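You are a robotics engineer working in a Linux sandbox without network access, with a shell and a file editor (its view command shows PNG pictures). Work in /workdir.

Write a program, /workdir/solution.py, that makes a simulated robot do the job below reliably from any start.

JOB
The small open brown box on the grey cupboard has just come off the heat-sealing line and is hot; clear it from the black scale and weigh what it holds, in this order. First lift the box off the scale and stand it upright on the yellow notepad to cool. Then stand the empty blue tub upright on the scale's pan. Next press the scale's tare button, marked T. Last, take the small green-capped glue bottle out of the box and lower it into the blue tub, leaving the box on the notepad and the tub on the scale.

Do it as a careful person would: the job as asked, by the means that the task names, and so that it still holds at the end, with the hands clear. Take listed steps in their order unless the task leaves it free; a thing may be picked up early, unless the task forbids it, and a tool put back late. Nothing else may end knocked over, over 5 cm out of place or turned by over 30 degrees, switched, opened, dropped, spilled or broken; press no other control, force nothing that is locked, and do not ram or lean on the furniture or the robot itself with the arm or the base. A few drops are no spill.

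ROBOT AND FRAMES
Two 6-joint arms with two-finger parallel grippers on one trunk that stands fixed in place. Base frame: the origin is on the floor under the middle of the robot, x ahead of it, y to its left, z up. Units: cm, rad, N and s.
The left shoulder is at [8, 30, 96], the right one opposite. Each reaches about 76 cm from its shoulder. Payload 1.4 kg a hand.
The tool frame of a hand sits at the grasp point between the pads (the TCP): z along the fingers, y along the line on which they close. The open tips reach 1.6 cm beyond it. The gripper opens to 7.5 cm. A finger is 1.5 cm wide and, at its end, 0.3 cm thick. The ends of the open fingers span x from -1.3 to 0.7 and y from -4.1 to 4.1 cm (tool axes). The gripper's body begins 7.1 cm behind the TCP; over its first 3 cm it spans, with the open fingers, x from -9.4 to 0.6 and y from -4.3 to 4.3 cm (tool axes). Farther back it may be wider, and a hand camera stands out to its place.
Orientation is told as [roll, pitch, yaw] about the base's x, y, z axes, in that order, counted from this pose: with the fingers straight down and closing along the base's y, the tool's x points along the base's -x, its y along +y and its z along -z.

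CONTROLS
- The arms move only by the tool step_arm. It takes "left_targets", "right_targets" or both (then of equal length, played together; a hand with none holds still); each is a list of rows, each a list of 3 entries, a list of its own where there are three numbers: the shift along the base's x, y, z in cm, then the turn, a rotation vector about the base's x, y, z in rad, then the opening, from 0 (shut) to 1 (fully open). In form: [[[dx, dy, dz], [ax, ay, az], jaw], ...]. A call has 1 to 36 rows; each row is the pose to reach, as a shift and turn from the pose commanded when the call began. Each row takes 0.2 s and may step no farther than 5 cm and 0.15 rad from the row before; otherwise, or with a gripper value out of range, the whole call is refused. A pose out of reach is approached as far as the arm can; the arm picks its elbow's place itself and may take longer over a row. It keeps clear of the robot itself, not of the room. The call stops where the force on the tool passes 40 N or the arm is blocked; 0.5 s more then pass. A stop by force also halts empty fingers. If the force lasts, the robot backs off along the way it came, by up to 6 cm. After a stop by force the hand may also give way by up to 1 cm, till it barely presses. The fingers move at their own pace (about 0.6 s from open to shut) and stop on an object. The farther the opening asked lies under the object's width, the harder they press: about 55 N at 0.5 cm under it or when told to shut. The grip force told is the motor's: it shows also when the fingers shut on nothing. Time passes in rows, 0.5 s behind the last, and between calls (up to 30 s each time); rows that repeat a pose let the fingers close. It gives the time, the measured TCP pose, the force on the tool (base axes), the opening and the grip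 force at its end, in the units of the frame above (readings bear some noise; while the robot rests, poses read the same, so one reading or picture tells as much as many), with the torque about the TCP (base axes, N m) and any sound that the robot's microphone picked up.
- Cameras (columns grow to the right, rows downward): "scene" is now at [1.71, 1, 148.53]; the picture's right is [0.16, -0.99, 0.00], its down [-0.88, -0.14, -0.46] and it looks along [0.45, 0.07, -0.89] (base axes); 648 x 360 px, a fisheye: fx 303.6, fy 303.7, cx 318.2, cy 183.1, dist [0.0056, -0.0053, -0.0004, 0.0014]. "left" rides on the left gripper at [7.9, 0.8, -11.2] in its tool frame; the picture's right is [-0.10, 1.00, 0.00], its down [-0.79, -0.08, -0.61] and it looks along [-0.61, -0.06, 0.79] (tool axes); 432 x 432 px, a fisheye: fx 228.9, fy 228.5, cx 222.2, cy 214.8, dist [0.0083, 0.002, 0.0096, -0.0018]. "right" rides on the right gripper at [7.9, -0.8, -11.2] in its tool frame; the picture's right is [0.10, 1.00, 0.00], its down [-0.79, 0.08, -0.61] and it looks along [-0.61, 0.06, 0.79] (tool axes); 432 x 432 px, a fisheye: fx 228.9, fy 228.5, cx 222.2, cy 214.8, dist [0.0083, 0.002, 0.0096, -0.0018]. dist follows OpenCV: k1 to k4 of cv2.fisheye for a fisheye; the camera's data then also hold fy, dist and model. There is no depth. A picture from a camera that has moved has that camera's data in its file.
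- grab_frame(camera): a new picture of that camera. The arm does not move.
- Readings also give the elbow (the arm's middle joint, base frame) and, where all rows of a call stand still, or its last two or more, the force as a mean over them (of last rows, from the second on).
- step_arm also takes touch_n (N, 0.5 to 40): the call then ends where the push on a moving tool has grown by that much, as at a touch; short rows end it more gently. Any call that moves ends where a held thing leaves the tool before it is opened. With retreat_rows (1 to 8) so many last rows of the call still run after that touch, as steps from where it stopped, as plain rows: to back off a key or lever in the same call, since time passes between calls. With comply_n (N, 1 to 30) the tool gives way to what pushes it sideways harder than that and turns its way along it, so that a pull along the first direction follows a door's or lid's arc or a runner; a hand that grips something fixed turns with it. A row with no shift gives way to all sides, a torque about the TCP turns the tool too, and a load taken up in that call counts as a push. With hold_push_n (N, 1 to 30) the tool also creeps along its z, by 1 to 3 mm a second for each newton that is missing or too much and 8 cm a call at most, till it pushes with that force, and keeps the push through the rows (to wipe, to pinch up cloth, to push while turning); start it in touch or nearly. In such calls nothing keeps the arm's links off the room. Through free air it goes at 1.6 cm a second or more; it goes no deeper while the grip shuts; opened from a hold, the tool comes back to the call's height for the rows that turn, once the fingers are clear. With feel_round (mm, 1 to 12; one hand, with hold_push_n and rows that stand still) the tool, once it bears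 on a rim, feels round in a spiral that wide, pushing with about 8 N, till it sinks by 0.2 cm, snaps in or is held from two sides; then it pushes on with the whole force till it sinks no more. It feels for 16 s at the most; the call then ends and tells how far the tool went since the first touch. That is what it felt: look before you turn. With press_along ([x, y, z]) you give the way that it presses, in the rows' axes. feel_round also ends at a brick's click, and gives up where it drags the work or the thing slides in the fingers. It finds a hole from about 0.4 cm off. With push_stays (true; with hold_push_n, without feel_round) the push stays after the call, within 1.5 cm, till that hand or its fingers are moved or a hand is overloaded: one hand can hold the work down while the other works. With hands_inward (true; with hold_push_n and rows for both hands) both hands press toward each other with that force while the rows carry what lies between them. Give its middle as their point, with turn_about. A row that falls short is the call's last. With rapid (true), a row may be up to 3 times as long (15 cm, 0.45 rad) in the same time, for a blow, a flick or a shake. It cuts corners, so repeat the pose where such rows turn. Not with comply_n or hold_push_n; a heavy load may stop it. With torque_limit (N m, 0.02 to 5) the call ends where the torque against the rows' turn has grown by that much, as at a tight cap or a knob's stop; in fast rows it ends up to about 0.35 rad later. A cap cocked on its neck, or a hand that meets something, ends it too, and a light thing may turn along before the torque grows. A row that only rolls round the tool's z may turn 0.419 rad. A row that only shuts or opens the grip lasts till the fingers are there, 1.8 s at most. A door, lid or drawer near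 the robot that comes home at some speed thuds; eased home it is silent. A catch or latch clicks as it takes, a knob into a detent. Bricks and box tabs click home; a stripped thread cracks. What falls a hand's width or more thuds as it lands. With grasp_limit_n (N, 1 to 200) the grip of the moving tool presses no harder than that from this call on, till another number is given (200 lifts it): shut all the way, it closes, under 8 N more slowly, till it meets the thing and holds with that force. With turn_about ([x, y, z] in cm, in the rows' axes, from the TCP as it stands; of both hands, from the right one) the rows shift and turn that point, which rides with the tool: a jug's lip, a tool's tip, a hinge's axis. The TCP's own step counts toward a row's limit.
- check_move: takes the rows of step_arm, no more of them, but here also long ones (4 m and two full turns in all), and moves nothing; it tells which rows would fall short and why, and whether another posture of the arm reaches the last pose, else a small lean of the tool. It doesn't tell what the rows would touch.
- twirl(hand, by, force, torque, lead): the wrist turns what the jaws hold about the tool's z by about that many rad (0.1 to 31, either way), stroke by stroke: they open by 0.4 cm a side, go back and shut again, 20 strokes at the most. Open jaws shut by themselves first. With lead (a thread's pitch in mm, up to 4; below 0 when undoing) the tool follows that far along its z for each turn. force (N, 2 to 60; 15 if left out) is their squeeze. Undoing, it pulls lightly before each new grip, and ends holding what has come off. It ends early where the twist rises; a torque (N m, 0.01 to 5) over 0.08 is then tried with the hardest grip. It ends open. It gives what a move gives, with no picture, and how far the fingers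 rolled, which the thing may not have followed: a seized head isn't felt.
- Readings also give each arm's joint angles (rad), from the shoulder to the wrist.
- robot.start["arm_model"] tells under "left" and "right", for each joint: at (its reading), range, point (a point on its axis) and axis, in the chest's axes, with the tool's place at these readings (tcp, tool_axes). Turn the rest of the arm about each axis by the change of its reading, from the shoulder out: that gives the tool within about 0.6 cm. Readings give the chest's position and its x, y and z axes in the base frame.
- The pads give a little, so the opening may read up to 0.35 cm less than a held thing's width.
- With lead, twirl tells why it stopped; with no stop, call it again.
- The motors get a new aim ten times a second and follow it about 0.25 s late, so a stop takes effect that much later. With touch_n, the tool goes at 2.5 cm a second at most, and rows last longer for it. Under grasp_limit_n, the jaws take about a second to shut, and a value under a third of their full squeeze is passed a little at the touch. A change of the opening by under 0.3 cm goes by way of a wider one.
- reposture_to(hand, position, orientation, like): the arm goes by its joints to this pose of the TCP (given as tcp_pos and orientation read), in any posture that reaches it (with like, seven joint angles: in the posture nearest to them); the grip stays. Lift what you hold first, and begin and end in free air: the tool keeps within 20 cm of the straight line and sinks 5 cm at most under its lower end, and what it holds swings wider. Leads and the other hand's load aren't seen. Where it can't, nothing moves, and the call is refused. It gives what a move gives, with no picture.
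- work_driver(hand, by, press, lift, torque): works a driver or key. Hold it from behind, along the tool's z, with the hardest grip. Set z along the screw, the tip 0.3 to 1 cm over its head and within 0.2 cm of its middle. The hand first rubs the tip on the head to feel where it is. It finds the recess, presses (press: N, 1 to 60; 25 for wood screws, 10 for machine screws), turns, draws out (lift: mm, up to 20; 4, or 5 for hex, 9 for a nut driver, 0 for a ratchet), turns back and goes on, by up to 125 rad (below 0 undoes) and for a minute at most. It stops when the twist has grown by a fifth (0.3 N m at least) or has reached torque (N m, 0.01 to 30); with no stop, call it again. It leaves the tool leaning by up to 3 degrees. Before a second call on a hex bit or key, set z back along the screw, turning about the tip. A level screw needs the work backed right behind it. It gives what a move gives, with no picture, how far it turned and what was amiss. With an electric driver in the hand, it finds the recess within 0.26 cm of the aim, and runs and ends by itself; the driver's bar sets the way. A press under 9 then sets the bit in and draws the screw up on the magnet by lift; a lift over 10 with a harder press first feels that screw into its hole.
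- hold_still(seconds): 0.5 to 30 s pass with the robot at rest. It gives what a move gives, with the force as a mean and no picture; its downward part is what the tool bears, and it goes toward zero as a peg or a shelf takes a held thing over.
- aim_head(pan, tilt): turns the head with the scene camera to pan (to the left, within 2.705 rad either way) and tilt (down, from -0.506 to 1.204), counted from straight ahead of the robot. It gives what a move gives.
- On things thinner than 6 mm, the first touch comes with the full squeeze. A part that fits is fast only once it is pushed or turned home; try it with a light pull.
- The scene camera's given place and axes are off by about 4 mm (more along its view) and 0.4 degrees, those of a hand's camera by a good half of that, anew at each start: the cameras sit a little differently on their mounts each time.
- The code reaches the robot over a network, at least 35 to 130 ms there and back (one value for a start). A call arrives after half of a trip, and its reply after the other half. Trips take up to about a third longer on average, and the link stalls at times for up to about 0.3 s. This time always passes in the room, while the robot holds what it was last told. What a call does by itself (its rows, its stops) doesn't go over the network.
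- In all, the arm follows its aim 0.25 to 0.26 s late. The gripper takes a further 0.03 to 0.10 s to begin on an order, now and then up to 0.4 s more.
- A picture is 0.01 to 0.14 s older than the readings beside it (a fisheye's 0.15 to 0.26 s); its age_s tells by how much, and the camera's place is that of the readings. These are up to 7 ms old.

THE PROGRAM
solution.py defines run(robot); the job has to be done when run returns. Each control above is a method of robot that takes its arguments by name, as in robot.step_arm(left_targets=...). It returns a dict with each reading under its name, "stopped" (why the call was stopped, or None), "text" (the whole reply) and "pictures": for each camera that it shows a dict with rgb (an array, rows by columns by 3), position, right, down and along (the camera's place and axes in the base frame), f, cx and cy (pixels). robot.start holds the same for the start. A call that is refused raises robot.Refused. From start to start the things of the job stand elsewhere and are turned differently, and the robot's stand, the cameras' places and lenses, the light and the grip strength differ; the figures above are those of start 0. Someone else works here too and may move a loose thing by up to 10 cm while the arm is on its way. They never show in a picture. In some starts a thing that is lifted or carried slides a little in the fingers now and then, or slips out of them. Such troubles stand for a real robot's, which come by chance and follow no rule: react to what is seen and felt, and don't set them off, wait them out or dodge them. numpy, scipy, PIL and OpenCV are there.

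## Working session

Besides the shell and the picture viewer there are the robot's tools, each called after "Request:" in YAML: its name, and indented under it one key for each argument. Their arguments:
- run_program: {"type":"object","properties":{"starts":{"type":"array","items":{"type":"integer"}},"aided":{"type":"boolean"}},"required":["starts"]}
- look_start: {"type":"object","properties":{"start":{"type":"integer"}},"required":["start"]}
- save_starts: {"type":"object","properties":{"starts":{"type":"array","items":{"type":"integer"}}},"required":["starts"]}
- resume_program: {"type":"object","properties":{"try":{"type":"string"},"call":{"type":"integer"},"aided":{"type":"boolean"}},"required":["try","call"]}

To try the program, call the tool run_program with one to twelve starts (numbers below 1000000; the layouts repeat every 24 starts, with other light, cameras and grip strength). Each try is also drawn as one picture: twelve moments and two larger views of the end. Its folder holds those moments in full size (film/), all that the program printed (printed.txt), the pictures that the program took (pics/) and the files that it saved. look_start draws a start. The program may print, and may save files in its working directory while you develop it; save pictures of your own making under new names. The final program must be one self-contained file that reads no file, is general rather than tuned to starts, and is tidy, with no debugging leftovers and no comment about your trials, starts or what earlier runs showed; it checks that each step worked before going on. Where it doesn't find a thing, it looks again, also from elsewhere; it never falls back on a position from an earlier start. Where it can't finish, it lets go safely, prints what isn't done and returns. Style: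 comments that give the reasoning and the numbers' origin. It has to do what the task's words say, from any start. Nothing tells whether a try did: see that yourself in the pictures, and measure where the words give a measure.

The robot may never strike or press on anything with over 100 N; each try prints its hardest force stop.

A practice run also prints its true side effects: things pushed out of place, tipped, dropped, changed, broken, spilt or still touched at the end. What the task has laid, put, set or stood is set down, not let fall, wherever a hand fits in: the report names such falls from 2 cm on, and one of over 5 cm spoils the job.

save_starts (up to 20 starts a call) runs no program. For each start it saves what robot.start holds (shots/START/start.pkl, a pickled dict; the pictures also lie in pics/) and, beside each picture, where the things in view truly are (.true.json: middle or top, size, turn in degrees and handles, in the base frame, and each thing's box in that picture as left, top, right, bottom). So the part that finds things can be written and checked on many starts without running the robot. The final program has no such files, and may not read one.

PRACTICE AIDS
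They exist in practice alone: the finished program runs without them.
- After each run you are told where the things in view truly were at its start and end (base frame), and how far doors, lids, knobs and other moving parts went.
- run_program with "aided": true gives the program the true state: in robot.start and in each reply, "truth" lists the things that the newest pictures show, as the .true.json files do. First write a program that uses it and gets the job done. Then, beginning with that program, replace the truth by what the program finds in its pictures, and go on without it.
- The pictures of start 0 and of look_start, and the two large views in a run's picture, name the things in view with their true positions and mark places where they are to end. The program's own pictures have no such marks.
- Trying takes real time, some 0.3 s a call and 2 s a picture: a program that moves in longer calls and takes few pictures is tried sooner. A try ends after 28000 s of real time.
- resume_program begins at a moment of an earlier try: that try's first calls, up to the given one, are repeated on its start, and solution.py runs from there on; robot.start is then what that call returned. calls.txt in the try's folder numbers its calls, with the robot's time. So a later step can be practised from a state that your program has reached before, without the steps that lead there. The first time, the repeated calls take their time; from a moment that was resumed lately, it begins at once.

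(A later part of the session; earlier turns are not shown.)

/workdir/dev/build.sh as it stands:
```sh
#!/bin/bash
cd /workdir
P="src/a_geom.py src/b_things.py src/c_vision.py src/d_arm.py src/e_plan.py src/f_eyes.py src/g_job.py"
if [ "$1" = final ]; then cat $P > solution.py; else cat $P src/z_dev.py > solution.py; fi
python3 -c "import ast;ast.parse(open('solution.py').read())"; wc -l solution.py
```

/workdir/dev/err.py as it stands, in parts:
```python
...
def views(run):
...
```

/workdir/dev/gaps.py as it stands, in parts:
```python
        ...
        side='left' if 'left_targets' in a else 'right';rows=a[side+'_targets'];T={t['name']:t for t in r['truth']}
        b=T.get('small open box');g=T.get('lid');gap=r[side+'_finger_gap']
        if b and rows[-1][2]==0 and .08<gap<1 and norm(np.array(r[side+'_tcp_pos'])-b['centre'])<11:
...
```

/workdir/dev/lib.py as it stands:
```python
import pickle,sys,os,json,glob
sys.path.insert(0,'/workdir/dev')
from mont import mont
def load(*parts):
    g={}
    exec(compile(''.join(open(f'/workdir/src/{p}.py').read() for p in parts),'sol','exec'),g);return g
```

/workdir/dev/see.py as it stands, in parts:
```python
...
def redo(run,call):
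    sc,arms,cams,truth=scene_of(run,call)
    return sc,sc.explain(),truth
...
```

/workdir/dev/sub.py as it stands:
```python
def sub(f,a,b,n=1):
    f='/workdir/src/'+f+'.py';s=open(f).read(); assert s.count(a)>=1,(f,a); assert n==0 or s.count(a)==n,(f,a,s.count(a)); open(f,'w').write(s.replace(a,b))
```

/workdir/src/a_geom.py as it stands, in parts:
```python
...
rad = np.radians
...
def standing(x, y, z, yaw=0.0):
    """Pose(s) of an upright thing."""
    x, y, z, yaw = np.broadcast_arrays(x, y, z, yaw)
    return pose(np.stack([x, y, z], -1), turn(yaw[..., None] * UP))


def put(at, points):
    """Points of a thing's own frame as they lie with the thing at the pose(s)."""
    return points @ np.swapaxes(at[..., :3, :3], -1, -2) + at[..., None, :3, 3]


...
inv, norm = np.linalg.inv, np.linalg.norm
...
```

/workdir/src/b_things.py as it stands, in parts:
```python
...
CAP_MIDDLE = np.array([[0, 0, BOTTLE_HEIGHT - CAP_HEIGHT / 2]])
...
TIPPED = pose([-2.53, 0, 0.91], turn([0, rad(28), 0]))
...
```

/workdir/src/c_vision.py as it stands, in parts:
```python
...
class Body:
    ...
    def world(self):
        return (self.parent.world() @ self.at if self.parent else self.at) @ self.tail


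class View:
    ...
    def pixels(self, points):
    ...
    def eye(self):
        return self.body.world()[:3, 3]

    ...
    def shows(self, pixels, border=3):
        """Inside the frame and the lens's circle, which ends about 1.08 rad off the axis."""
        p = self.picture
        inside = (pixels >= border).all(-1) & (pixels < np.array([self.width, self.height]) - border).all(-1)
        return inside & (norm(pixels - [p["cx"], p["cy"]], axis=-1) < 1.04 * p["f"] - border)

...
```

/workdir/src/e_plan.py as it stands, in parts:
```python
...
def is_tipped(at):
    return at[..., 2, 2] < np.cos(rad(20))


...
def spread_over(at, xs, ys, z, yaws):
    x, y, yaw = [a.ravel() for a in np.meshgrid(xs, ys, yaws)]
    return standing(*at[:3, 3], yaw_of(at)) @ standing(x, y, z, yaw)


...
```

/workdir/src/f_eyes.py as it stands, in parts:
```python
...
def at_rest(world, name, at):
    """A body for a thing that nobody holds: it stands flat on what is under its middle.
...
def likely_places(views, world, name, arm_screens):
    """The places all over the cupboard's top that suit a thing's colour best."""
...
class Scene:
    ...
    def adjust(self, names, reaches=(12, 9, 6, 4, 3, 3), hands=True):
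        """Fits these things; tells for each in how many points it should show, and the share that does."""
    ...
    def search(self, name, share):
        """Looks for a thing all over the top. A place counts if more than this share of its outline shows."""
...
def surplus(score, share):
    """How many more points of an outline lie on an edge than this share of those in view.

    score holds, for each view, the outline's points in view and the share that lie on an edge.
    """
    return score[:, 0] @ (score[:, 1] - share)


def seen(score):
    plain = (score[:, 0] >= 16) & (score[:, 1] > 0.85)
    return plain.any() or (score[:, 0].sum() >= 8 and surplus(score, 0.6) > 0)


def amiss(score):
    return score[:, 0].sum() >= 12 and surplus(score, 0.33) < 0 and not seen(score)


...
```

```bash
cd /workdir/dev; export OMP_NUM_THREADS=1; cut -c1-200 ../runs/019_start323/trace.txt | grep -v lower | head -70; echo; cut -c1-200 ../runs/019_start319/trace.txt | grep -v lower | head -40
```

```text
#7 - pad[100:84](0.8 0.5 0.0) tub[52:100](-0.1 0.7 -0.0)
#12 l dh0.0/0.0 lag[-0.2  0.2  0.1]
#19 r dh0.0/0.1 lag[ 0.  -0.1  0.2]
#26 l dh0.8/0.1 lag[-0.1  0.1  0.3]
PLAN box left > [68.4 -2.2 82.8] gap 2.9 pitch 68 yaw 0 grip [-1.5  4.  11.6] span 40.1/49.2 price 26.5
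#31 l dh0.3/0.1 box[8:100,93:97](-0.0 0.1 0.0) lag[-0.1 -0.   0.7] off[-3.27 -0.21  4.89]/1
#37 l dh0.2/0.1 box[7:100,106:97](-0.0 0.2 0.0) lag[-0.5 -0.2  0.1] off[-2.03 -0.24  2.55]/0
#44 l dh0.2/0.1 box[6:100,120:95](-0.1 0.2 0.0) lag[-0.5 -0.1  0.1] off[-0.06 -0.08 -0.09]/1
#50 l dh0.1/0.2 box[18:100,121:96](-0.2 0.1 0.1 tilt2) lag[-0.4 -0.  -1.8] off[-0.01 -0.07 -0.13]/1 HELD z85.51 lean2.2 gap0.21 slid0.1/0
#57 l dh0.6/0.3 box[28:85,123:98](0.1 0.0 0.2 tilt1) bot?[0:0,0:0](-0.1 -2.2 0.7 tilt26) lag[-0.3  0.3  0.2] off[-0.01 -0.05 -0.05]/1 HELD z85.28 lean0.8 gap0.22 slid0.1/1
#62 l dh0.3/0.2 box[29:100,122:99](-0.1 0.0 0.2) bot?[0:0,0:0](-0.2 -2.2 0.7 tilt26) lag[-0.2  0.2 -0.8] off[-0.01 -0.04 -0.06]/1 HELD z83.48 lean0.5 gap0.22 slid0.0/0
#79 - box[58:91](0.3 -0.1 -0.0)
#84 r dh1.0/1.1 box[35:91,95:97](0.3 -0.1 -0.0) bot?[12:75,19:21](-0.9 0.2 0.7 tilt28) lag[-0.1 -0.3  0.3] off[ -5.51 -10.31   7.96]/12
PLAN box right > [ 72.2 -12.3  82.8] gap 2.9 pitch 68 yaw -6 grip [ 0.5 -4.  10.8] span 48.1/47.7 price 11.4
#89 r dh0.3/0.4 box[19:100,142:69](0.3 -0.1 0.0) bot?[0:0,0:0](-0.9 0.2 0.7 tilt28) lag[ 0.  -0.1  0.9] off[-3.04  0.24  5.08]/1
#94 r dh0.3/0.8 box[25:88,119:92](0.3 -0.1 0.0) bot?[0:0,0:0](-0.9 0.2 0.7 tilt28) lag[-0.1  0.2  0.6] off[-2.24  0.48  3.21]/2
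#102 r dh0.1/0.4 box[31:87,95:94](0.3 -0.2 -0.0) bot?[4:50,0:0](-0.9 0.2 0.7 tilt28) lag[-0.2  0.   0.5] off[ 0.22 -0.15 -0.01]/0
#108 r dh0.3/0.3 box[30:86,106:96](0.3 -0.2 0.0 tilt2) bot?[0:0,0:0](-1.3 0.2 0.8 tilt29) lag[-0.2 -0.  -1.1] off[ 0.18  0.23 -0.02]/1 HELD z84.72 lean1.6 gap0.19 slid0.4/0
#115 r dh0.3/0.7 box[15:100,106:96](0.6 -0.4 -0.4 tilt2) bot?[0:0,0:0](-0.9 -0.2 0.4 tilt27) lag[-0.2  0.2 -0.3] off[ 0.13  0.2  -0.05]/1 HELD z85.13 lean1.1 gap0.19 slid0.1/0
#119 r dh0.0/0.1 box[15:100,105:97](0.5 -0.3 -0.3 tilt1) bot?[0:0,0:0](-1.0 -0.2 0.4 tilt28) lag[-0.3  0.2  0.1] off[ 0.16  0.2  -0.06]/1 HELD z84.55 lean0.4 gap0.19 slid0.0/0
#137 - box[31:93](0.3 0.0 -0.0)
#142 l dh0.8/1.0 box[31:93,27:100](0.3 0.0 0.0) lag[-0.2  0.1  0.5] off[-16.76  55.61   4.35]/24
PLAN tub left > [64.9 15.3 83.8] gap 3.8 pitch 68 yaw -8 grip [0.5 3.5 7.4] span 47.5/41.5 price 11.1
#147 l dh0.3/0.1 tub[41:100,117:94](-0.3 0.1 0.0) lag[-0.1 -0.2  0.5] off[-3.31 -0.44  5.06]/1
#152 l dh0.6/0.3 tub[40:100,118:100](-0.3 0.1 0.0) lag[-0.2  0.   0.4] off[-2.63  0.36  3.31]/1
#160 l dh0.2/0.3 tub[35:100,184:87](-0.3 0.1 -0.0) lag[-0.3  0.   0.4] off[-0.12 -0.05 -0.02]/1
#166 l dh0.2/0.1 tub[36:100,176:89](-0.3 0.2 0.0 tilt3) lag[-0.5 -0.1 -2.4] off[0.05 0.18 0.13]/1 HELD z82.82 lean2.5 gap0.25 slid0.3/1
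#173 l dh0.3/0.1 tub[0:0,167:95](-0.6 0.5 -0.3 tilt2) bot[9:100,0:0](-0.8 -0.0 0.7 tilt29) lag[-0.4  0.1 -0.3] off[0.13 0.09 0.21]/1 HELD z86.88 lean1.8 gap0.25 slid0.1/1
#177 l dh0.0/0.0 tub[0:0,157:95](-0.7 0.5 -0.1 tilt2) bot[9:100,0:0](-0.8 -0.0 0.7 tilt29) lag[-0.4  0.1 -0.1] off[0.21 0.06 0.19]/1 HELD z85.26 lean1.7 gap0.25 slid0.1/1
#193 - tub[57:100](-0.1 0.1 0.0)
#198 l dh1.3/0.7 tub[0:0,56:100](-0.0 0.1 0.0) bot?[7:85,0:0](-0.8 0.2 0.7 tilt29) lag[-0.   0.2  0.4] off[-11.96 -11.28   1.76]/43
#202 l dh0.2/0.2 tub[0:0,36:97](-0.0 0.0 0.0) bot?[7:85,0:0](-0.8 0.2 0.7 tilt29) lag[-0.1 -0.2  0.7] off[ -9.69 -10.48  -2.45]/43
#207 l dh0.1/0.6 tub?[0:0,4:100](0.0 0.0 0.0) bot?[6:100,0:0](-0.8 0.2 0.7 tilt29) lag[ 0.1 -0.3  0.8] off[ -9.54 -10.08  -4.75]/43
   press [ 0.07 -0.11  0.8 ] [ 0.2 -0.3  0.9]
   call 209 heard click
   press [ 0.12 -0.07  0.25] [ 0.3 -0.3  1.4]
#215 l dh0.3/0.6 tub[0:0,43:100](0.1 -0.0 0.0) bot?[6:100,0:0](-0.8 0.2 0.7 tilt29) lag[ 0.2 -0.1 -0.9] off[-12.17 -10.35   1.77]/45
   width 2.84999999999999
#219 - tub[57:100](-0.1 0.1 0.0)
#224 r dh0.4/0.4 tub[57:100,46:100](-0.1 0.0 -0.0) bot?[0:0,13:38](-0.8 0.2 0.7 tilt29) lag[ 0.1 -0.1  0.4] off[ -8.21 -28.77  11.09]/16
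PLAN bottle right > [66.  -1.1 82.8] gap 5.0 pitch 63 yaw 12 grip [-0.4 -0.  10.7] span 48.8/46.9 price 9.5
#229 r dh0.2/0.2 bot?[0:0,0:0](-0.8 0.2 0.7 tilt29) lag[-0.2 -0.   0.8] off[-3.05  0.07  4.94]/1
Setback: The bottle is not to be seen.
#236 - bot?[7:85]
#240 r dh0.2/0.2 bot![0:0,13:30](-0.8 0.2 0.7 tilt29) lag[ 0.  -0.2  0.3] off[-8.   -0.49  8.79]/8
Setback: The bottle is not where it was.
#246 - bot?[7:85]
#250 r dh0.0/0.1 bot?[0:0,14:35](-0.8 0.2 0.7 tilt29) lag[ 0.1 -0.3  0.4] off[-7.83 -0.77  8.49]/8
PLAN bottle right > [66.  -1.1 82.8] gap 5.0 pitch 61 yaw 12 grip [-0.2 -0.  10.3] span 49.6/47.6 price 9.4
#255 r dh0.2/0.2 bot?[0:0,0:0](-0.8 0.2 0.7 tilt29) lag[-0.2 -0.1  0.3] off[-3.1   0.18  4.55]/1
Setback: The bottle is not to be seen.
#262 - bot[8:87]
#266 r dh0.2/0.1 bot![0:0,13:30](-0.7 0.2 0.7 tilt29) lag[-0.1 -0.1  0.5] off[-8.3  -0.4   9.43]/6
Setback: The bottle is not where it was.
#272 - bot[8:87]
#276 r dh0.1/0.1 bot?[0:0,11:45](-0.7 0.2 0.7 tilt29) lag[-0.  -0.3  0.3] off[-8.76 -0.54  9.63]/2
PLAN bottle right > [66.1 -1.1 82.8] gap 5.0 pitch 63 yaw 12 grip [-0.3 -0.  10.3] span 49.1/47.2 price 9.5
#281 r dh0.3/0.3 bot?[0:0,0:0](-0.7 0.2 0.7 tilt29) lag[-0.2  0.   0.3] off[-3.13  0.35  4.92]/1
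Setback: The bottle is not to be seen.
#288 - bot[8:87]
#292 r dh0.3/0.3 bot?[0:0,13:38](-0.7 0.2 0.7 tilt29) lag[-0.1 -0.2  0.3] off[-8.4  -0.78  9.65]/4
PLAN bottle right > [66.1 -1.1 82.8] gap 5.0 pitch 63 yaw 11 grip [-0.3 -0.  10.3] span 49.1/47.2 price 9.5
#297 r dh0.2/0.2 bot?[0:0,0:0](-0.7 0.2 0.7 tilt29) lag[-0.3 -0.   0.2] off[-3.16  0.18  4.78]/0
Setback: The bottle is not to be seen.
#304 - bot[8:100]
#308 r dh0.2/0.2 bot?[0:0,12:33](-0.7 0.2 0.7 tilt29) lag[-0.1 -0.1  0.5] off[-8.66 -0.42  9.86]/4
PLAN bottle right > [63.4 13.9 84.2] gap 5.0 pitch 71 yaw 12 grip [-0.7 -0.1 11.1] span 46.5/50.2 price 9.1
#313 r dh0.2/0.3 bot?[0:0,0:0](-0.7 0.2 0.7 tilt29) lag[-0.1  0.2  0.9] off[-2.99  0.2   4.27]/1
Setback: The bottle is not to be seen.
#320 - bot[8:87]

#7 - pad[115:99](0.8 0.5 0.0)
#12 l dh0.0/0.0 lag[-0.1  0.1  0.1]
#19 r dh0.0/0.0 lag[-0.  -0.   0.3]
#26 l dh0.2/1.0 lag[0.1 0.1 0.2]
PLAN box left > [ 61.6 -15.   82.8] gap 2.9 pitch 68 yaw 0 grip [-1.5 -4.  11.6] span 41.9/48.9 price 11.5
#31 l dh0.1/0.2 box[0:0,138:99](-0.0 0.0 0.0) lag[-0.1 -0.   0.7] off[-3.03 -0.11  4.81]/1
#36 l dh0.2/0.2 box[0:0,177:98](0.0 0.0 0.0) lag[-0.2 -0.   0.2] off[-1.94 -0.08  2.1 ]/0
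#42 l dh0.0/0.2 box[0:0,212:98](0.0 0.0 0.0) lag[-0.4 -0.   0.1] off[-0.02 -0.01 -0.02]/1
#48 l dh0.1/0.2 box[0:0,206:99](0.1 0.0 0.1 tilt1) bot?[0:0,0:0](-0.5 2.2 0.7 tilt28) lag[-0.3  0.  -1.9] off[0.21 0.03 0.28]/2 HELD z84.96 lean1.2 gap0.20 slid0.1/1
#56 l dh0.6/0.5 box[33:100,198:97](0.3 -0.1 -0.2 tilt1) bot?[0:0,0:0](1.9 1.4 0.4 tilt26) lag[-0.2  0.3 -0.1] off[ 0.28 -0.02  0.5 ]/1 HELD z84.92 lean0.6 gap0.20 slid0.2/1
#60 l dh0.1/0.2 box[36:97,198:97](0.3 -0.1 -0.2 tilt2) bot?[0:0,0:0](2.0 1.4 0.3 tilt26) lag[-0.   0.3 -0.5] off[ 0.25 -0.06  0.52]/1 HELD z83.49 lean1.0 gap0.20 slid0.0/0
#75 - box[50:100](-0.1 -0.0 -0.0) bot![14:7](2.1 0.8 0.6 tilt29)
#80 l dh0.7/1.0 box[50:100,0:0](-0.1 -0.0 -0.0) bot![15:6,0:0](2.1 0.8 0.7 tilt29) lag[-0.   0.1  0.5] off[-5.7  50.85  4.53]/51
PLAN tub left > [65.2 13.1 83.8] gap 3.8 pitch 60 yaw -15 grip [-6.1 -0.5  7.8] span 48.5/46.8 price 9.7
#84 l dh0.1/0.3 tub[22:100,217:98](-0.3 0.0 -0.0) bot![15:6,0:0](2.1 0.8 0.7 tilt29) lag[-0.3  0.2  0.3] off[-3.03  0.19  4.44]/1
#89 l dh0.1/0.1 tub[16:100,236:95](-0.3 0.0 -0.0) bot![15:6,0:0](2.1 0.8 0.7 tilt29) lag[-0.3  0.2  0.3] off[-1.8   0.25  3.02]/0
#96 l dh0.2/0.9 tub[0:0,178:94](-0.3 0.0 0.0) bot![15:6,0:0](2.1 0.8 0.7 tilt29) lag[-0.   0.1  0.4] off[-0.14 -0.11 -0.27]/2
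#102 l dh0.0/0.0 tub[4:100,172:87](-0.2 0.0 -0.0 tilt1) bot![15:6,0:0](2.1 0.8 0.7 tilt29) lag[-0.5 -0.  -0.9] off[-0.16 -0.22  0.12]/2 HELD z84.28 lean0.4 gap0.24 slid0.4/2
#109 l dh0.2/0.7 tub[0:0,231:95](-0.3 -0.0 -0.0 tilt3) bot![15:6,0:0](2.1 0.8 0.7 tilt29) lag[-0.3  0.1  0. ] off[ 0.08 -0.14  0.76]/5 HELD z86.28 lean3.0 gap0.24 slid0.7/4
#114 l dh0.2/0.5 tub[0:0,232:90](-0.5 0.1 0.1 tilt1) bot![15:6,0:0](2.1 0.8 0.7 tilt29) lag[-0.4 -0.1 -0.4] off[ 0.21 -0.09  0.81]/5 HELD z85.37 lean1.0 gap0.24 slid0.1/1
#128 - tub[61:100](-0.2 0.0 -0.0) bot![15:6](2.1 0.8 0.7 tilt29)
#133 l dh0.3/0.2 tub[0:0,68:100](-0.2 0.1 0.0) bot![15:6,0:0](2.1 0.8 0.7 tilt29) lag[-0.   0.1  0.2] off[-14.51  -1.24   1.58]/31
#137 l dh0.3/0.2 tub[0:0,68:100](-0.2 0.1 0.1) bot![15:6,0:0](2.1 0.8 0.7 tilt29) lag[-0.3  0.1  0.4] off[-12.16  -1.28  -2.83]/31
#142 l dh0.1/0.2 tub[0:0,39:100](-0.2 0.2 0.0) bot![15:6,0:0](2.1 0.8 0.7 tilt29) lag[ 0.2 -0.1  0.7] off[-11.75  -0.77  -5.24]/30
   press [0.09 0.12 0.68] [ 0.2 -0.   0.8]
   call 144 heard click
   press [0.06 0.12 0.11] [ 0.2 -0.   1.3]
#150 l dh0.2/0.3 tub[0:0,69:97](-0.2 0.1 0.0) bot![15:6,0:0](2.1 0.8 0.7 tilt29) lag[ 0.3 -0.1 -0.6] off[-14.4   -1.44   1.05]/32
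   width 2.84999999999999
#154 - tub[61:98](-0.2 0.0 -0.0) bot![15:6](2.1 0.8 0.7 tilt29)
#159 r dh0.4/0.6 tub[61:100,70:100](-0.2 0.1 0.0) bot![10:10,17:0](2.1 0.8 0.7 tilt29) lag[-0.  -0.2  0.2] off[-20.56 -17.66   9.55]/32
Setback: The bottle is not where it was.
#165 - tub[61:98](-0.2 0.0 -0.0) bot![15:6]
#169 r dh0.1/0.1 tub[61:100,68:100](-0.2 0.1 0.0) bot![12:8,17:0] lag[-0.  -0.1  0.2] off[-20.82 -17.69   9.68]/32
Setback: The bottle is not where it was.
#175 - tub[61:98](-0.2 0.0 -0.0) bot![15:6]
#179 r dh0.0/0.1 tub[61:100,71:100](-0.2 0.1 0.0) bot![13:7,16:0] lag[-0.1 -0.2  0.3] off[-21.26 -17.8    9.6 ]/32
Setback: The bottle is not where it was.
#185 - tub[61:98](-0.2 0.0 -0.0) bot![15:6]
#189 r dh0.0/0.1 tub[61:100,69:100](-0.2 0.1 0.0) bot![12:8,16:0] lag[-0.1 -0.1  0.3] off[-21.2  -17.46   9.79]/32
```

```bash
cd /workdir/dev; export OMP_NUM_THREADS=1; cat > tip.py <<'E'
from see import *
run=sys.argv[1]
for c in map(int,sys.argv[2:]):
    sc,res,truth=redo(run,c);w=sc.world()
    b=at_rest(w,'bottle',w['bottle']).at
    cap=put(b,CAP_MIDDLE)[0];t=truth.get('lid');tb=truth.get('small open box')
    print(c,'seen' if 'bottle' in res[0] else 'missed' if 'bottle' in res[1] else '-',sc.scores['bottle'].round(2).tolist(),'tipped',is_tipped(b),'cap',cap.round(1),'in box',put(inv(w['box']),cap[None])[0].round(1),
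      'true',t and np.round(t['centre'],1),t and tb and put(inv(standing(*tb['centre'][:2],tb['centre'][2]-6.1,rad(tb['yaw']))),np.array([t['centre']]))[0].round(1),'box px',sc.views[0].pixels(cap).round())
E
python3 tip.py 323 79 84 137 142 193 219 224 236 240; python3 tip.py 319 75 80 128 154 159 165
```

```text
79 seen [[20.0, 0.85]] tipped True cap [68.8 -1.3 92.5] in box [-0.5  2.1  9.7] true None None box px [348. 179.]
84 seen [[16.0, 0.94], [10.0, 1.0]] tipped True cap [69.  -1.3 92.4] in box [-0.4  2.1  9.7] true [68.8 -1.9 92.3] [-0.1  2.1  9.5] box px [348. 179.]
137 seen [[12.0, 0.92]] tipped True cap [71.3 -9.8 92.4] in box [-0.9  2.1  9.7] true None None box px [377. 176.]
142 seen [[12.0, 0.83], [0.0, 0.0]] tipped True cap [71.2 -9.8 92.5] in box [-1.1  2.1  9.7] true None None box px [377. 176.]
193 seen [[14.0, 1.0]] tipped True cap [71.5 -9.8 92.5] in box [-0.8  2.1  9.7] true None None box px [377. 175.]
219 seen [[14.0, 1.0]] tipped True cap [71.5 -9.8 92.5] in box [-0.8  2.1  9.7] true None None box px [377. 175.]
224 seen [[0.0, 0.0], [9.0, 1.0]] tipped True cap [72.  -9.8 92.4] in box [-0.5  2.1  9.7] true [ 71.9 -10.4  92.3] [-0.   2.1  9.5] box px [376. 174.]
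236 seen [[13.0, 0.92]] tipped True cap [71.4 -9.8 92.5] in box [-0.8  2.1  9.7] true None None box px [377. 175.]
240 seen [[0.0, 0.0], [22.0, 1.0]] tipped True cap [72.1 -9.8 92.4] in box [-0.4  2.1  9.7] true [ 71.9 -10.4  92.3] [-0.   2.1  9.5] box px [376. 174.]
75 missed [[21.0, 0.05]] tipped False cap [ 62.1 -15.4  93. ] in box [ 0.2  0.2 10.2] true [ 59.6 -16.7  92.3] [ 0.  -2.1  9.5] box px [399. 197.]
80 missed [[23.0, 0.04], [0.0, 0.0]] tipped False cap [ 62.1 -15.4  93. ] in box [ 0.2  0.2 10.2] true [ 59.6 -16.7  92.3] [ 0.  -2.1  9.5] box px [399. 197.]
128 missed [[23.0, 0.04]] tipped False cap [ 62.1 -15.4  93. ] in box [ 0.2  0.3 10.2] true [ 59.6 -16.7  92.3] [ 0.  -2.1  9.5] box px [399. 197.]
154 missed [[23.0, 0.04]] tipped False cap [ 62.1 -15.4  93. ] in box [ 0.2  0.2 10.2] true [ 59.6 -16.7  92.3] [ 0.  -2.1  9.5] box px [399. 197.]
159 missed [[13.0, 0.0], [26.0, 0.0]] tipped False cap [ 62.1 -15.4  92.9] in box [ 0.   0.  10.2] true [ 59.6 -16.7  92.3] [ 0.  -2.1  9.5] box px [399. 197.]
165 missed [[23.0, 0.04]] tipped False cap [ 62.1 -15.4  93. ] in box [ 0.2  0.2 10.2] true None None box px [399. 197.]
```

```bash
cd /workdir/dev; export OMP_NUM_THREADS=1; AT=395,197 python3 see.py 319 75s 159s 159 169 >/dev/null; python3 - <<'E'
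import cv2
print(cv2.imread('z.png').shape)
E
```

```text
(900, 1296, 3)
```

View /workdir/dev/z.png

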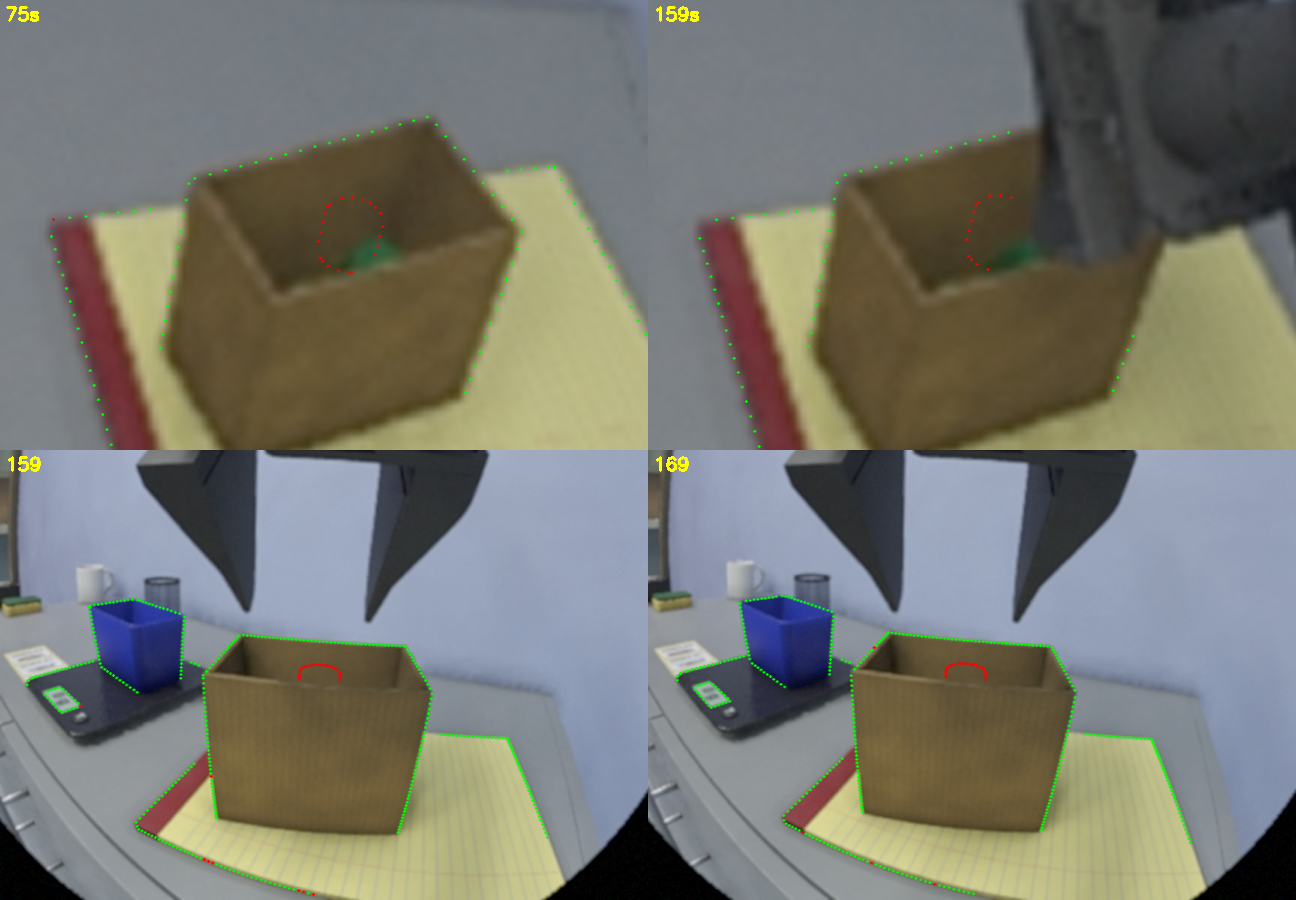

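```bash
cd /workdir/dev; export OMP_NUM_THREADS=1; python3 - <<'E'
from sub import sub
sub('f_eyes','''        for place in ([kept.prior] if kept else []) + likely_places(views, world, name, self.arm_screens):
''','''        places = ([kept.prior] if kept else []) + likely_places(views, world, name, self.arm_screens)
        if name == "bottle" and "box" in world:         # tipped, it may show a mere sliver of its cap
            places += list(spread_over(world["box"], [-1.5, 1.5], [0], 0, rad([90, -90])) @ TIPPED)
        for place in places:
''')
E
python3 tip.py 319 75 80 128 154 159 165 175;  python3 tip.py 323 79 137 224
```

```text
75 missed [[21.0, 0.05]] tipped False cap [ 62.1 -15.4  93. ] in box [ 0.2  0.2 10.2] true [ 59.6 -16.7  92.3] [ 0.  -2.1  9.5] box px [399. 197.]
80 missed [[23.0, 0.04], [0.0, 0.0]] tipped False cap [ 62.1 -15.4  93. ] in box [ 0.2  0.2 10.2] true [ 59.6 -16.7  92.3] [ 0.  -2.1  9.5] box px [399. 197.]
128 missed [[23.0, 0.04]] tipped False cap [ 62.1 -15.4  93. ] in box [ 0.2  0.3 10.2] true [ 59.6 -16.7  92.3] [ 0.  -2.1  9.5] box px [399. 197.]
154 missed [[23.0, 0.04]] tipped False cap [ 62.1 -15.4  93. ] in box [ 0.2  0.2 10.2] true [ 59.6 -16.7  92.3] [ 0.  -2.1  9.5] box px [399. 197.]
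159 missed [[13.0, 0.0], [26.0, 0.0]] tipped False cap [ 62.1 -15.4  92.9] in box [ 0.   0.  10.2] true [ 59.6 -16.7  92.3] [ 0.  -2.1  9.5] box px [399. 197.]
165 missed [[23.0, 0.04]] tipped False cap [ 62.1 -15.4  93. ] in box [ 0.2  0.2 10.2] true None None box px [399. 197.]
175 missed [[23.0, 0.04]] tipped False cap [ 62.1 -15.4  93. ] in box [ 0.2  0.2 10.2] true None None box px [399. 197.]
79 seen [[20.0, 0.9]] tipped True cap [69.  -1.3 92.5] in box [-0.3  2.1  9.7] true None None box px [348. 179.]
137 seen [[12.0, 0.92]] tipped True cap [71.3 -9.8 92.4] in box [-0.9  2.1  9.7] true None None box px [377. 176.]
224 seen [[0.0, 0.0], [9.0, 1.0]] tipped True cap [72.  -9.8 92.4] in box [-0.5  2.1  9.7] true [ 71.9 -10.4  92.3] [-0.   2.1  9.5] box px [376. 174.]
```

```bash
cd /workdir/dev; export OMP_NUM_THREADS=1; cat > tip2.py <<'E'
from see import *
run=sys.argv[1]
for c in map(int,sys.argv[2:]):
    sc,res,truth=redo(run,c);w=sc.world()
    for place in spread_over(w["box"], [-1.5, 0,1.5], [0], 0, rad([90, -90])) @ TIPPED:
        o=[]
        for reaches in ((12, 9, 6, 4), (9, 6, 4), (6, 4, 3)):
            sc.bodies['bottle'] = at_rest(w, 'bottle', place)
            score = sc.adjust(['bottle'], reaches, hands=False)['bottle']
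            place = sc.bodies['bottle'].at
            o.append((put(inv(w['box'])@place,CAP_MIDDLE)[0].round(1).tolist(),score.round(2).tolist()))
        print(c,o)
E
python3 tip2.py 319 75
```

```text
75 [([-1.5, 2.1, 9.7], [[20.0, 0.0]]), ([-1.5, 2.1, 9.7], [[20.0, 0.0]]), ([-1.5, 2.1, 9.7], [[20.0, 0.0]])]
75 [([-1.5, -2.1, 9.7], [[10.0, 0.0]]), ([-1.4, -2.1, 9.7], [[10.0, 0.0]]), ([-1.4, -2.1, 9.7], [[10.0, 0.0]])]
75 [([0.0, 2.1, 9.7], [[20.0, 0.0]]), ([0.0, 2.1, 9.7], [[20.0, 0.0]]), ([0.0, 2.1, 9.7], [[21.0, 0.0]])]
75 [([0.0, -2.1, 9.7], [[9.0, 0.56]]), ([0.0, -2.1, 9.7], [[9.0, 0.56]]), ([0.0, -2.0, 9.7], [[10.0, 0.5]])]
75 [([1.5, 2.1, 9.7], [[23.0, 0.0]]), ([1.5, 2.1, 9.7], [[21.0, 0.0]]), ([1.5, 2.1, 9.7], [[20.0, 0.0]])]
75 [([1.4, -1.9, 9.7], [[10.0, 0.4]]), ([1.3, -1.9, 9.7], [[10.0, 0.4]]), ([1.2, -1.9, 9.7], [[10.0, 0.4]])]
```

```bash
cd /workdir/dev; export OMP_NUM_THREADS=1; python3 - <<'E'
from sub import sub
sub('f_eyes','''    def search(self, name, share):
        """Looks for a thing all over the top. A place counts if more than this share of its outline shows."""
        world, kept, most = self.world(), self.bodies.get(name), 0
        views = self.views[:1] if name == "scale" else self.views
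        places = ([kept.prior] if kept else []) + likely_places(views, world, name, self.arm_screens)
        if name == "bottle" and "box" in world:         # tipped, it may show a mere sliver of its cap
            places += list(spread_over(world["box"], [-1.5, 1.5], [0], 0, rad([90, -90])) @ TIPPED)
        for place in places:
''','''    def search(self, name, share, places=None, fewest=8):
        """Looks for a thing all over the top. A place counts if more than this share of its outline shows."""
        world, kept, most = self.world(), self.bodies.get(name), 0
        views = self.views[:1] if name == "scale" else self.views
        if places is None:
            places = ([kept.prior] if kept else []) + likely_places(views, world, name, self.arm_screens)
        for place in places:
''')
sub('f_eyes','''            if seen(score) and surplus(score, share) > most:''','''            if score[:, 0].sum() >= fewest and surplus(score, share) > most:''')
sub('f_eyes','''    def restart(self, body''','''    def search_tipped(self):
        """Tipped toward the camera, the bottle shows a mere sliver of its cap over the box's wall."""
        places = spread_over(self.bodies["box"].world(), [-2, -1, 0, 1, 2], [0], 0, rad([90, -90])) @ TIPPED
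        return self.search("bottle", 0.3, places, 5)

    def restart(self, body''')
sub('f_eyes','''                elif amiss(against[name]):
''','''                elif amiss(against[name]) and not (name == "bottle" and self.search_tipped()):
''')
E
python3 tip.py 319 75 80 128 154 159 165 175;  python3 tip.py 323 79 137 224
```

```text
75 - [[10.0, 0.5]] tipped True cap [ 59.9 -16.3  92.4] in box [ 0.  -2.1  9.7] true [ 59.6 -16.7  92.3] [ 0.  -2.1  9.5] box px [402. 205.]
80 - [[10.0, 0.5], [0.0, 0.0]] tipped True cap [ 59.9 -16.3  92.4] in box [ 0.1 -2.1  9.7] true [ 59.6 -16.7  92.3] [ 0.  -2.1  9.5] box px [402. 205.]
128 - [[10.0, 0.5]] tipped True cap [ 59.9 -16.3  92.4] in box [ 0.  -2.1  9.7] true [ 59.6 -16.7  92.3] [ 0.  -2.1  9.5] box px [402. 205.]
154 - [[10.0, 0.5]] tipped True cap [ 59.9 -16.3  92.4] in box [ 0.1 -2.1  9.7] true [ 59.6 -16.7  92.3] [ 0.  -2.1  9.5] box px [402. 205.]
159 - [[5.0, 0.6], [0.0, 0.0]] tipped True cap [ 60.2 -16.3  92.4] in box [ 0.  -2.1  9.7] true [ 59.6 -16.7  92.3] [ 0.  -2.1  9.5] box px [402. 204.]
165 - [[10.0, 0.5]] tipped True cap [ 59.9 -16.3  92.4] in box [ 0.  -2.1  9.7] true None None box px [402. 205.]
175 - [[10.0, 0.5]] tipped True cap [ 59.9 -16.3  92.4] in box [ 0.1 -2.1  9.7] true None None box px [402. 205.]
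79 seen [[20.0, 0.85]] tipped True cap [68.8 -1.3 92.5] in box [-0.5  2.1  9.7] true None None box px [348. 179.]
137 seen [[12.0, 0.92]] tipped True cap [71.3 -9.8 92.4] in box [-0.9  2.1  9.7] true None None box px [377. 176.]
224 seen [[0.0, 0.0], [9.0, 1.0]] tipped True cap [72.  -9.8 92.4] in box [-0.5  2.1  9.7] true [ 71.9 -10.4  92.3] [-0.   2.1  9.5] box px [376. 174.]
```

```bash
cd /workdir/dev; export OMP_NUM_THREADS=1; python3 - <<'E'
from sub import sub
sub('f_eyes','''        places = spread_over(self.bodies["box"].world(), [-2, -1, 0, 1, 2], [0], 0, rad([90, -90])) @ TIPPED
        return self.search("bottle", 0.3, places, 5)
''','''        places = spread_over(np.eye(4), [-2, -1, 0, 1, 2], [0], 0, rad([90, -90])) @ TIPPED
        return "box" in self.bodies and self.search("bottle", 0.3, self.bodies["box"].at @ places, 5)
''')
E
./build.sh; sed -n 70,78p ../runs/019_start319/calls.txt | cut -c1-150; sed -n 75,82p ../runs/019_start323/calls.txt | cut -c1-150; cat sum.sh; timeout 500 python3 mock.py 3 2>&1 | grep -v "lower\|^#" | cut -c1-200
```

```text
1779 solution.py
70 120.4 s step_arm
71 121.5 s step_arm
72 122.6 s step_arm
73 128.2 s step_arm
74 129.2 s hold_still
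75 129.5 s grab_frame
76 133.6 s step_arm
77 137.4 s step_arm
78 138.5 s hold_still
75 123.0 s step_arm
76 124.1 s step_arm
77 128.9 s step_arm
78 130.0 s hold_still
79 130.1 s grab_frame
80 134.2 s step_arm
81 138.7 s step_arm
82 139.8 s hold_still
#!/bin/bash
# sum.sh RUN : plans and setbacks of every start
for d in /workdir/runs/$1_start*; do echo -n "== ${d##*start}: "; awk '/^#/{c=$1} /slid/{split($NF,a,"[d/]"); if(a[2]>0.6||a[3]>4) print c,$NF} !/^#|lower|press|width|click|real/{print c, $0}' $d/trace.txt | sed -e 's/ grip \[[^]]*\]//; s/ span.*//; s/ yaw [-0-9]*//; s/PLAN //; s/ > \[[^]]*\]//; s/ gap /g/; s/ pitch /p/; s/ left/ L/; s/ right/ R/; s/Setback/SB/' | cut -c1-150 | paste -sd'|' ; done
PLAN box left > [69.1 -5.  82.8] gap 2.9 pitch 68 yaw -0 grip [-1.5  4.  11.6] span 42.6/49.8 price 18.1
      [mock] box let go 0.0 high
PLAN tub left > [69.9 18.6 83.8] gap 3.8 pitch 68 yaw -28 grip [-0.5 -3.5  7.8] span 49.8/43.9 price 13.4
      [mock] tub let go -0.0 high
   press [ 0.1  -0.02  0.77] [0. 0. 0.]
   press [0.01 0.   0.08] [0.  0.  0.4]
   press [-0.01  0.   -0.19] [0.  0.  1.1]
   press [-0.    0.   -0.19] [0.  0.  1.8]
   press [-0.    0.   -0.19] [0.  0.  2.5]
   press [-0.    0.   -0.19] [0.  0.  3.2]
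   width 2.79999999999999
PLAN bottle right > [62.   5.3 82. ] gap 3.4 pitch 60 yaw 2 grip [-0.3  0.  10.7] span 48.8/46.4 price 11.0
      [mock] bottle let go 0.0 high
PLAN bottle left > [70.2 18.6 84.2] gap 5.0 pitch 72 yaw -20 grip [-0.2  0.1  9.9] span 38.7/43.2 price 0.9
      [mock] bottle let go 0.0 high
DONE
END box margin 1.0 tub margin 0.6 tare 45 bottle in tub calls 151 60s
```

Request:
resume_program:
  try: "019_start319"
  call: 74
  aided: true

```text
start 319: the program ran to its end; ended at 555 s after 282 calls; force stops 0; side effects: none; picture: runs/020_start319/film.png
truly, at the start (base frame, cm): small open box middle [64.8, 12.6, 89.9], turned 0.0 degrees; notepad middle [64.3, -19.5, 82.4], turned 13.0 degrees; blue tub middle [74.7, 39.6, 86.4], turned -108.0 degrees; kitchen scale pan top [64.8, 12.6, 83.8], turned -90.0 degrees; kitchen scale tare button middle [54.4, 7.1, 83.9], slid to -0.0 (shut 0.0, open 0.2); glue bottle middle [64.8, 12.6, 89.4], turned 0.0 degrees; shipping label middle [57.0, 28.7, 82.0], turned 0.0 degrees; label backing sheet middle [57.0, 26.0, 82.0], turned 0.0 degrees; crossed-out label middle [57.0, 34.1, 82.0], turned 0.0 degrees; shipping label middle [57.0, 23.3, 82.0], turned 0.0 degrees; left grey cupboard door middle [47.7, 42.3, 65.0], turned to 0.0 degrees (shut 0.0, open 108.0); kitchen scale middle [63.0, 12.6, 82.9], turned -90.0 degrees; right grey cupboard door middle [47.7, -12.3, 65.0], turned to 0.0 degrees (shut 0.0, open 108.0); lid middle [64.8, 12.6, 94.0], turned 0.0 degrees; sponge middle [64.5, 65.8, 83.6]
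truly, at the end (base frame, cm): small open box middle [64.7, -19.0, 88.9], turned 136.0 degrees; notepad middle [64.3, -19.5, 82.4], turned 13.0 degrees; blue tub middle [65.2, 12.4, 88.2], turned -100.0 degrees; kitchen scale pan top [64.8, 12.6, 83.8], turned -90.0 degrees; kitchen scale tare button middle [54.4, 7.1, 83.9], slid to -0.0 (shut 0.0, open 0.2); glue bottle middle [65.0, 12.2, 89.5], turned 119.0 degrees; blue tray top [65.2, 12.4, 84.2], turned -100.0 degrees; crossed-out label middle [57.0, 34.1, 82.0], turned 0.0 degrees; shipping label middle [57.0, 28.7, 82.0], turned 0.0 degrees; label backing sheet middle [57.0, 26.0, 82.0], turned 0.0 degrees; shipping label middle [57.0, 23.3, 82.0], turned 0.0 degrees; left grey cupboard door middle [47.7, 42.3, 65.0], turned to 0.0 degrees (shut 0.0, open 108.0); sponge middle [64.5, 65.8, 83.6]
truly, parts that move: kitchen scale tare button slides from 0 (shut) to 2 (open) mm: -0 at the start, -0 to 2 on the way, -0 at the end; left grey cupboard door turns from 0 (shut) to 108 (open) degrees: 0 at the start, 0 to 0 on the way, 0 at the end; right grey cupboard door turns from 0 (shut) to 108 (open) degrees: 0 at the start, 0 to 0 on the way, 0 at the end
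```

Request:
resume_program:
  try: "019_start323"
  call: 78
  aided: true

```text
start 323: the program ran to its end; ended at 582 s after 293 calls; force stops 0; side effects: none; picture: runs/021_start323/film.png
truly, at the start (base frame, cm): small open box middle [64.8, 14.7, 89.9], turned 0.0 degrees; notepad middle [76.5, -10.8, 82.4], turned -96.0 degrees; blue tub middle [68.8, 43.9, 86.4], turned -7.0 degrees; kitchen scale pan top [64.8, 14.7, 83.8], turned -90.0 degrees; kitchen scale tare button middle [54.4, 9.2, 83.9], slid to -0.0 (shut 0.0, open 0.2); glue bottle middle [64.8, 14.7, 89.4], turned 0.0 degrees; blue tray top [68.8, 43.9, 82.4], turned -7.0 degrees; label backing sheet middle [57.0, 31.0, 82.0], turned 0.0 degrees; shipping label middle [57.0, 28.3, 82.0], turned 0.0 degrees; shipping label middle [57.0, 33.7, 82.1], turned 0.0 degrees; shipping label middle [57.0, 22.9, 82.0], turned 0.0 degrees; crossed-out label middle [57.0, 39.1, 82.1], turned 0.0 degrees; kitchen scale middle [63.0, 14.7, 82.9], turned -90.0 degrees; lid middle [64.8, 14.7, 94.0], turned 0.0 degrees; left grey cupboard door middle [47.7, 47.3, 65.0], turned to 0.0 degrees (shut 0.0, open 108.0); right grey cupboard door middle [47.7, -7.3, 65.0], turned to 0.0 degrees (shut 0.0, open 108.0)
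truly, at the end (base frame, cm): small open box middle [68.9, -12.0, 88.9], turned -84.0 degrees; notepad middle [76.5, -10.8, 82.4], turned -96.0 degrees; blue tub middle [65.3, 15.0, 88.2], turned 1.0 degrees; kitchen scale pan top [64.8, 14.7, 83.8], turned -90.0 degrees; kitchen scale tare button middle [54.4, 9.2, 83.9], slid to -0.0 (shut 0.0, open 0.2); glue bottle middle [66.0, 15.0, 89.5], turned -41.0 degrees; blue tray top [65.3, 15.0, 84.2], turned 1.0 degrees; crossed-out label middle [57.0, 39.1, 82.1], turned 0.0 degrees; shipping label middle [57.0, 33.7, 82.0], turned 0.0 degrees; label backing sheet middle [57.0, 31.0, 82.0], turned 0.0 degrees; shipping label middle [57.0, 28.3, 82.0], turned 0.0 degrees; shipping label middle [57.0, 22.9, 82.0], turned 0.0 degrees
truly, parts that move: kitchen scale tare button slides from 0 (shut) to 2 (open) mm: -0 at the start, -0 to 1.9 on the way, -0 at the end; left grey cupboard door turns from 0 (shut) to 108 (open) degrees: 0 at the start, 0 to 0 on the way, 0 at the end; right grey cupboard door turns from 0 (shut) to 108 (open) degrees: 0 at the start, 0 to 0 on the way, 0 at the end
```

```bash
cd /workdir/dev; for r in 020_start319 021_start323; do echo == $r; cut -c1-190 ../runs/$r/trace.txt | grep -v "lower\|press" | awk '/PLAN bottle/{p=1} p||!/^#/'; done
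```

```text
== 020_start319
PLAN box right > [ 63.  -15.8  82.8] gap 2.9 pitch 48 yaw 25 grip [ 6.4  0.5 10.2] span 45.6/45.7 price 18.1
PLAN box right > [ 65.  -19.1  82.8] gap 2.9 pitch 64 yaw 55 grip [-0.5  4.  10.2] span 46.0/46.9 price 3.0
PLAN tub left > [65.2 13.1 83.8] gap 3.8 pitch 60 yaw -15 grip [-6.1 -0.5  7.8] span 48.8/45.0 price 5.2
   call 206 heard click
   width 2.84999999999999
PLAN bottle right > [65.5 12.9 84.2] gap 5.0 pitch 56 yaw 47 grip [-0.4  0.   9.8] span 46.5/47.2 price 2.6
#225 r dh0.2/0.4 bot[16:100,18:88](0.1 0.0 0.1 tilt29) lag[-0.1 -0.3  0.2] off[-3.39 -0.07  6.15]/1
#230 r dh0.0/0.0 bot[11:100,0:0](0.1 0.0 0.2 tilt29) lag[ 0.1 -0.2  0.6] off[-2.52 -0.01  4.6 ]/1
#238 r dh0.1/0.1 bot?[0:0,0:0] lag[-0.2 -0.1  0.3] off[-0.01  0.02  0.11]/0
#253 r dh0.7/0.7 bot?[0:0,138:42](0.2 0.0 0.1 tilt3) lag[ 0.2  0.1 -1.5] off[-0.08 -0.21  0.46]/1 HELD z95.72 lean1.8 gap2.57 slid0.3/1
#260 r dh0.7/0.8 bot?[0:0,180:58](0.0 0.1 -0.0 tilt1) lag[ 0.1 -0.1  0.6] off[-0.09 -0.14  0.43]/2 HELD z94.97 lean1.7 gap2.57 slid0.1/1
#268 r dh0.2/0.5 bot?[0:0,4:75](0.1 0.2 -0.0 tilt2) lag[ 0.1 -0.1  0.6] off[-0.14 -0.09  0.5 ]/1 HELD z85.38 lean0.3 gap2.57 slid0.1/0
#282 - bot[27:96]
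DONE
real 807 s, own 64 s
== 021_start323
PLAN box right > [ 70.9 -12.1  82.8] gap 2.9 pitch 72 yaw -6 grip [ 0.5 -4.  11.2] span 47.0/49.8 price 17.6
PLAN tub left > [64.9 15.3 83.8] gap 3.8 pitch 56 yaw -4 grip [-0.5 -3.5  6.8] span 46.7/46.5 price 8.0
   call 152 heard click
   width 2.8999999999999897
Setback: No grip of the bottle is in reach.
PLAN box right > [ 68.6 -11.8  82.8] gap 2.9 pitch 64 yaw 56 grip [-6.4  0.5 11.4] span 48.5/49.3 price 19.5
PLAN bottle right > [65.3 15.6 84.2] gap 5.0 pitch 61 yaw 6 grip [-0.8  0.  10.4] span 49.6/49.0 price 4.4
#238 r dh0.1/0.4 bot?[0:0,0:0](0.3 -0.1 0.2 tilt29) lag[-0.1 -0.1  0.5] off[-3.21  0.28  5.39]/1
#244 r dh0.1/0.2 bot?[0:0,0:0] lag[-0.1  0.1  0.5] off[-2.2  -0.01  3.47]/1
#251 r dh0.2/0.2 bot?[0:0,0:0] lag[-0.2  0.1  0.6] off[ 0.03 -0.07  0.05]/0
#266 r dh0.3/0.2 bot?[0:0,160:54](0.1 -0.1 0.2 tilt3) lag[ 0.2 -0.1 -1.8] off[-0.08 -0.07  0.28]/2 HELD z96.46 lean2.4 gap2.54 slid0.2/2
#272 r dh0.0/0.0 pad?[15:33,0:0](0.6 -0.0 0.0) bot[0:0,171:66](0.1 -0.1 0.7 tilt3) lag[ 0.  -0.3  0.7] off[-0.08 -0.06  0.26]/2 HELD z95.10 lean4.7 gap2.54 slid0.0/0
#279 r dh1.4/0.5 pad[21:90,0:0](-1.1 0.0 0.0) tub[16:87,212:50](-0.1 0.0 0.0) bot?[0:0,0:0](-0.8 -0.0 -0.2 tilt1) lag[-0.1 -0.   0.6] off[-0.06 -0.06  0.26]/2 HELD z84.47 lean0.4 gap2.54 sli
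#293 - bot[34:94]
DONE
real 819 s, own 77 s
```

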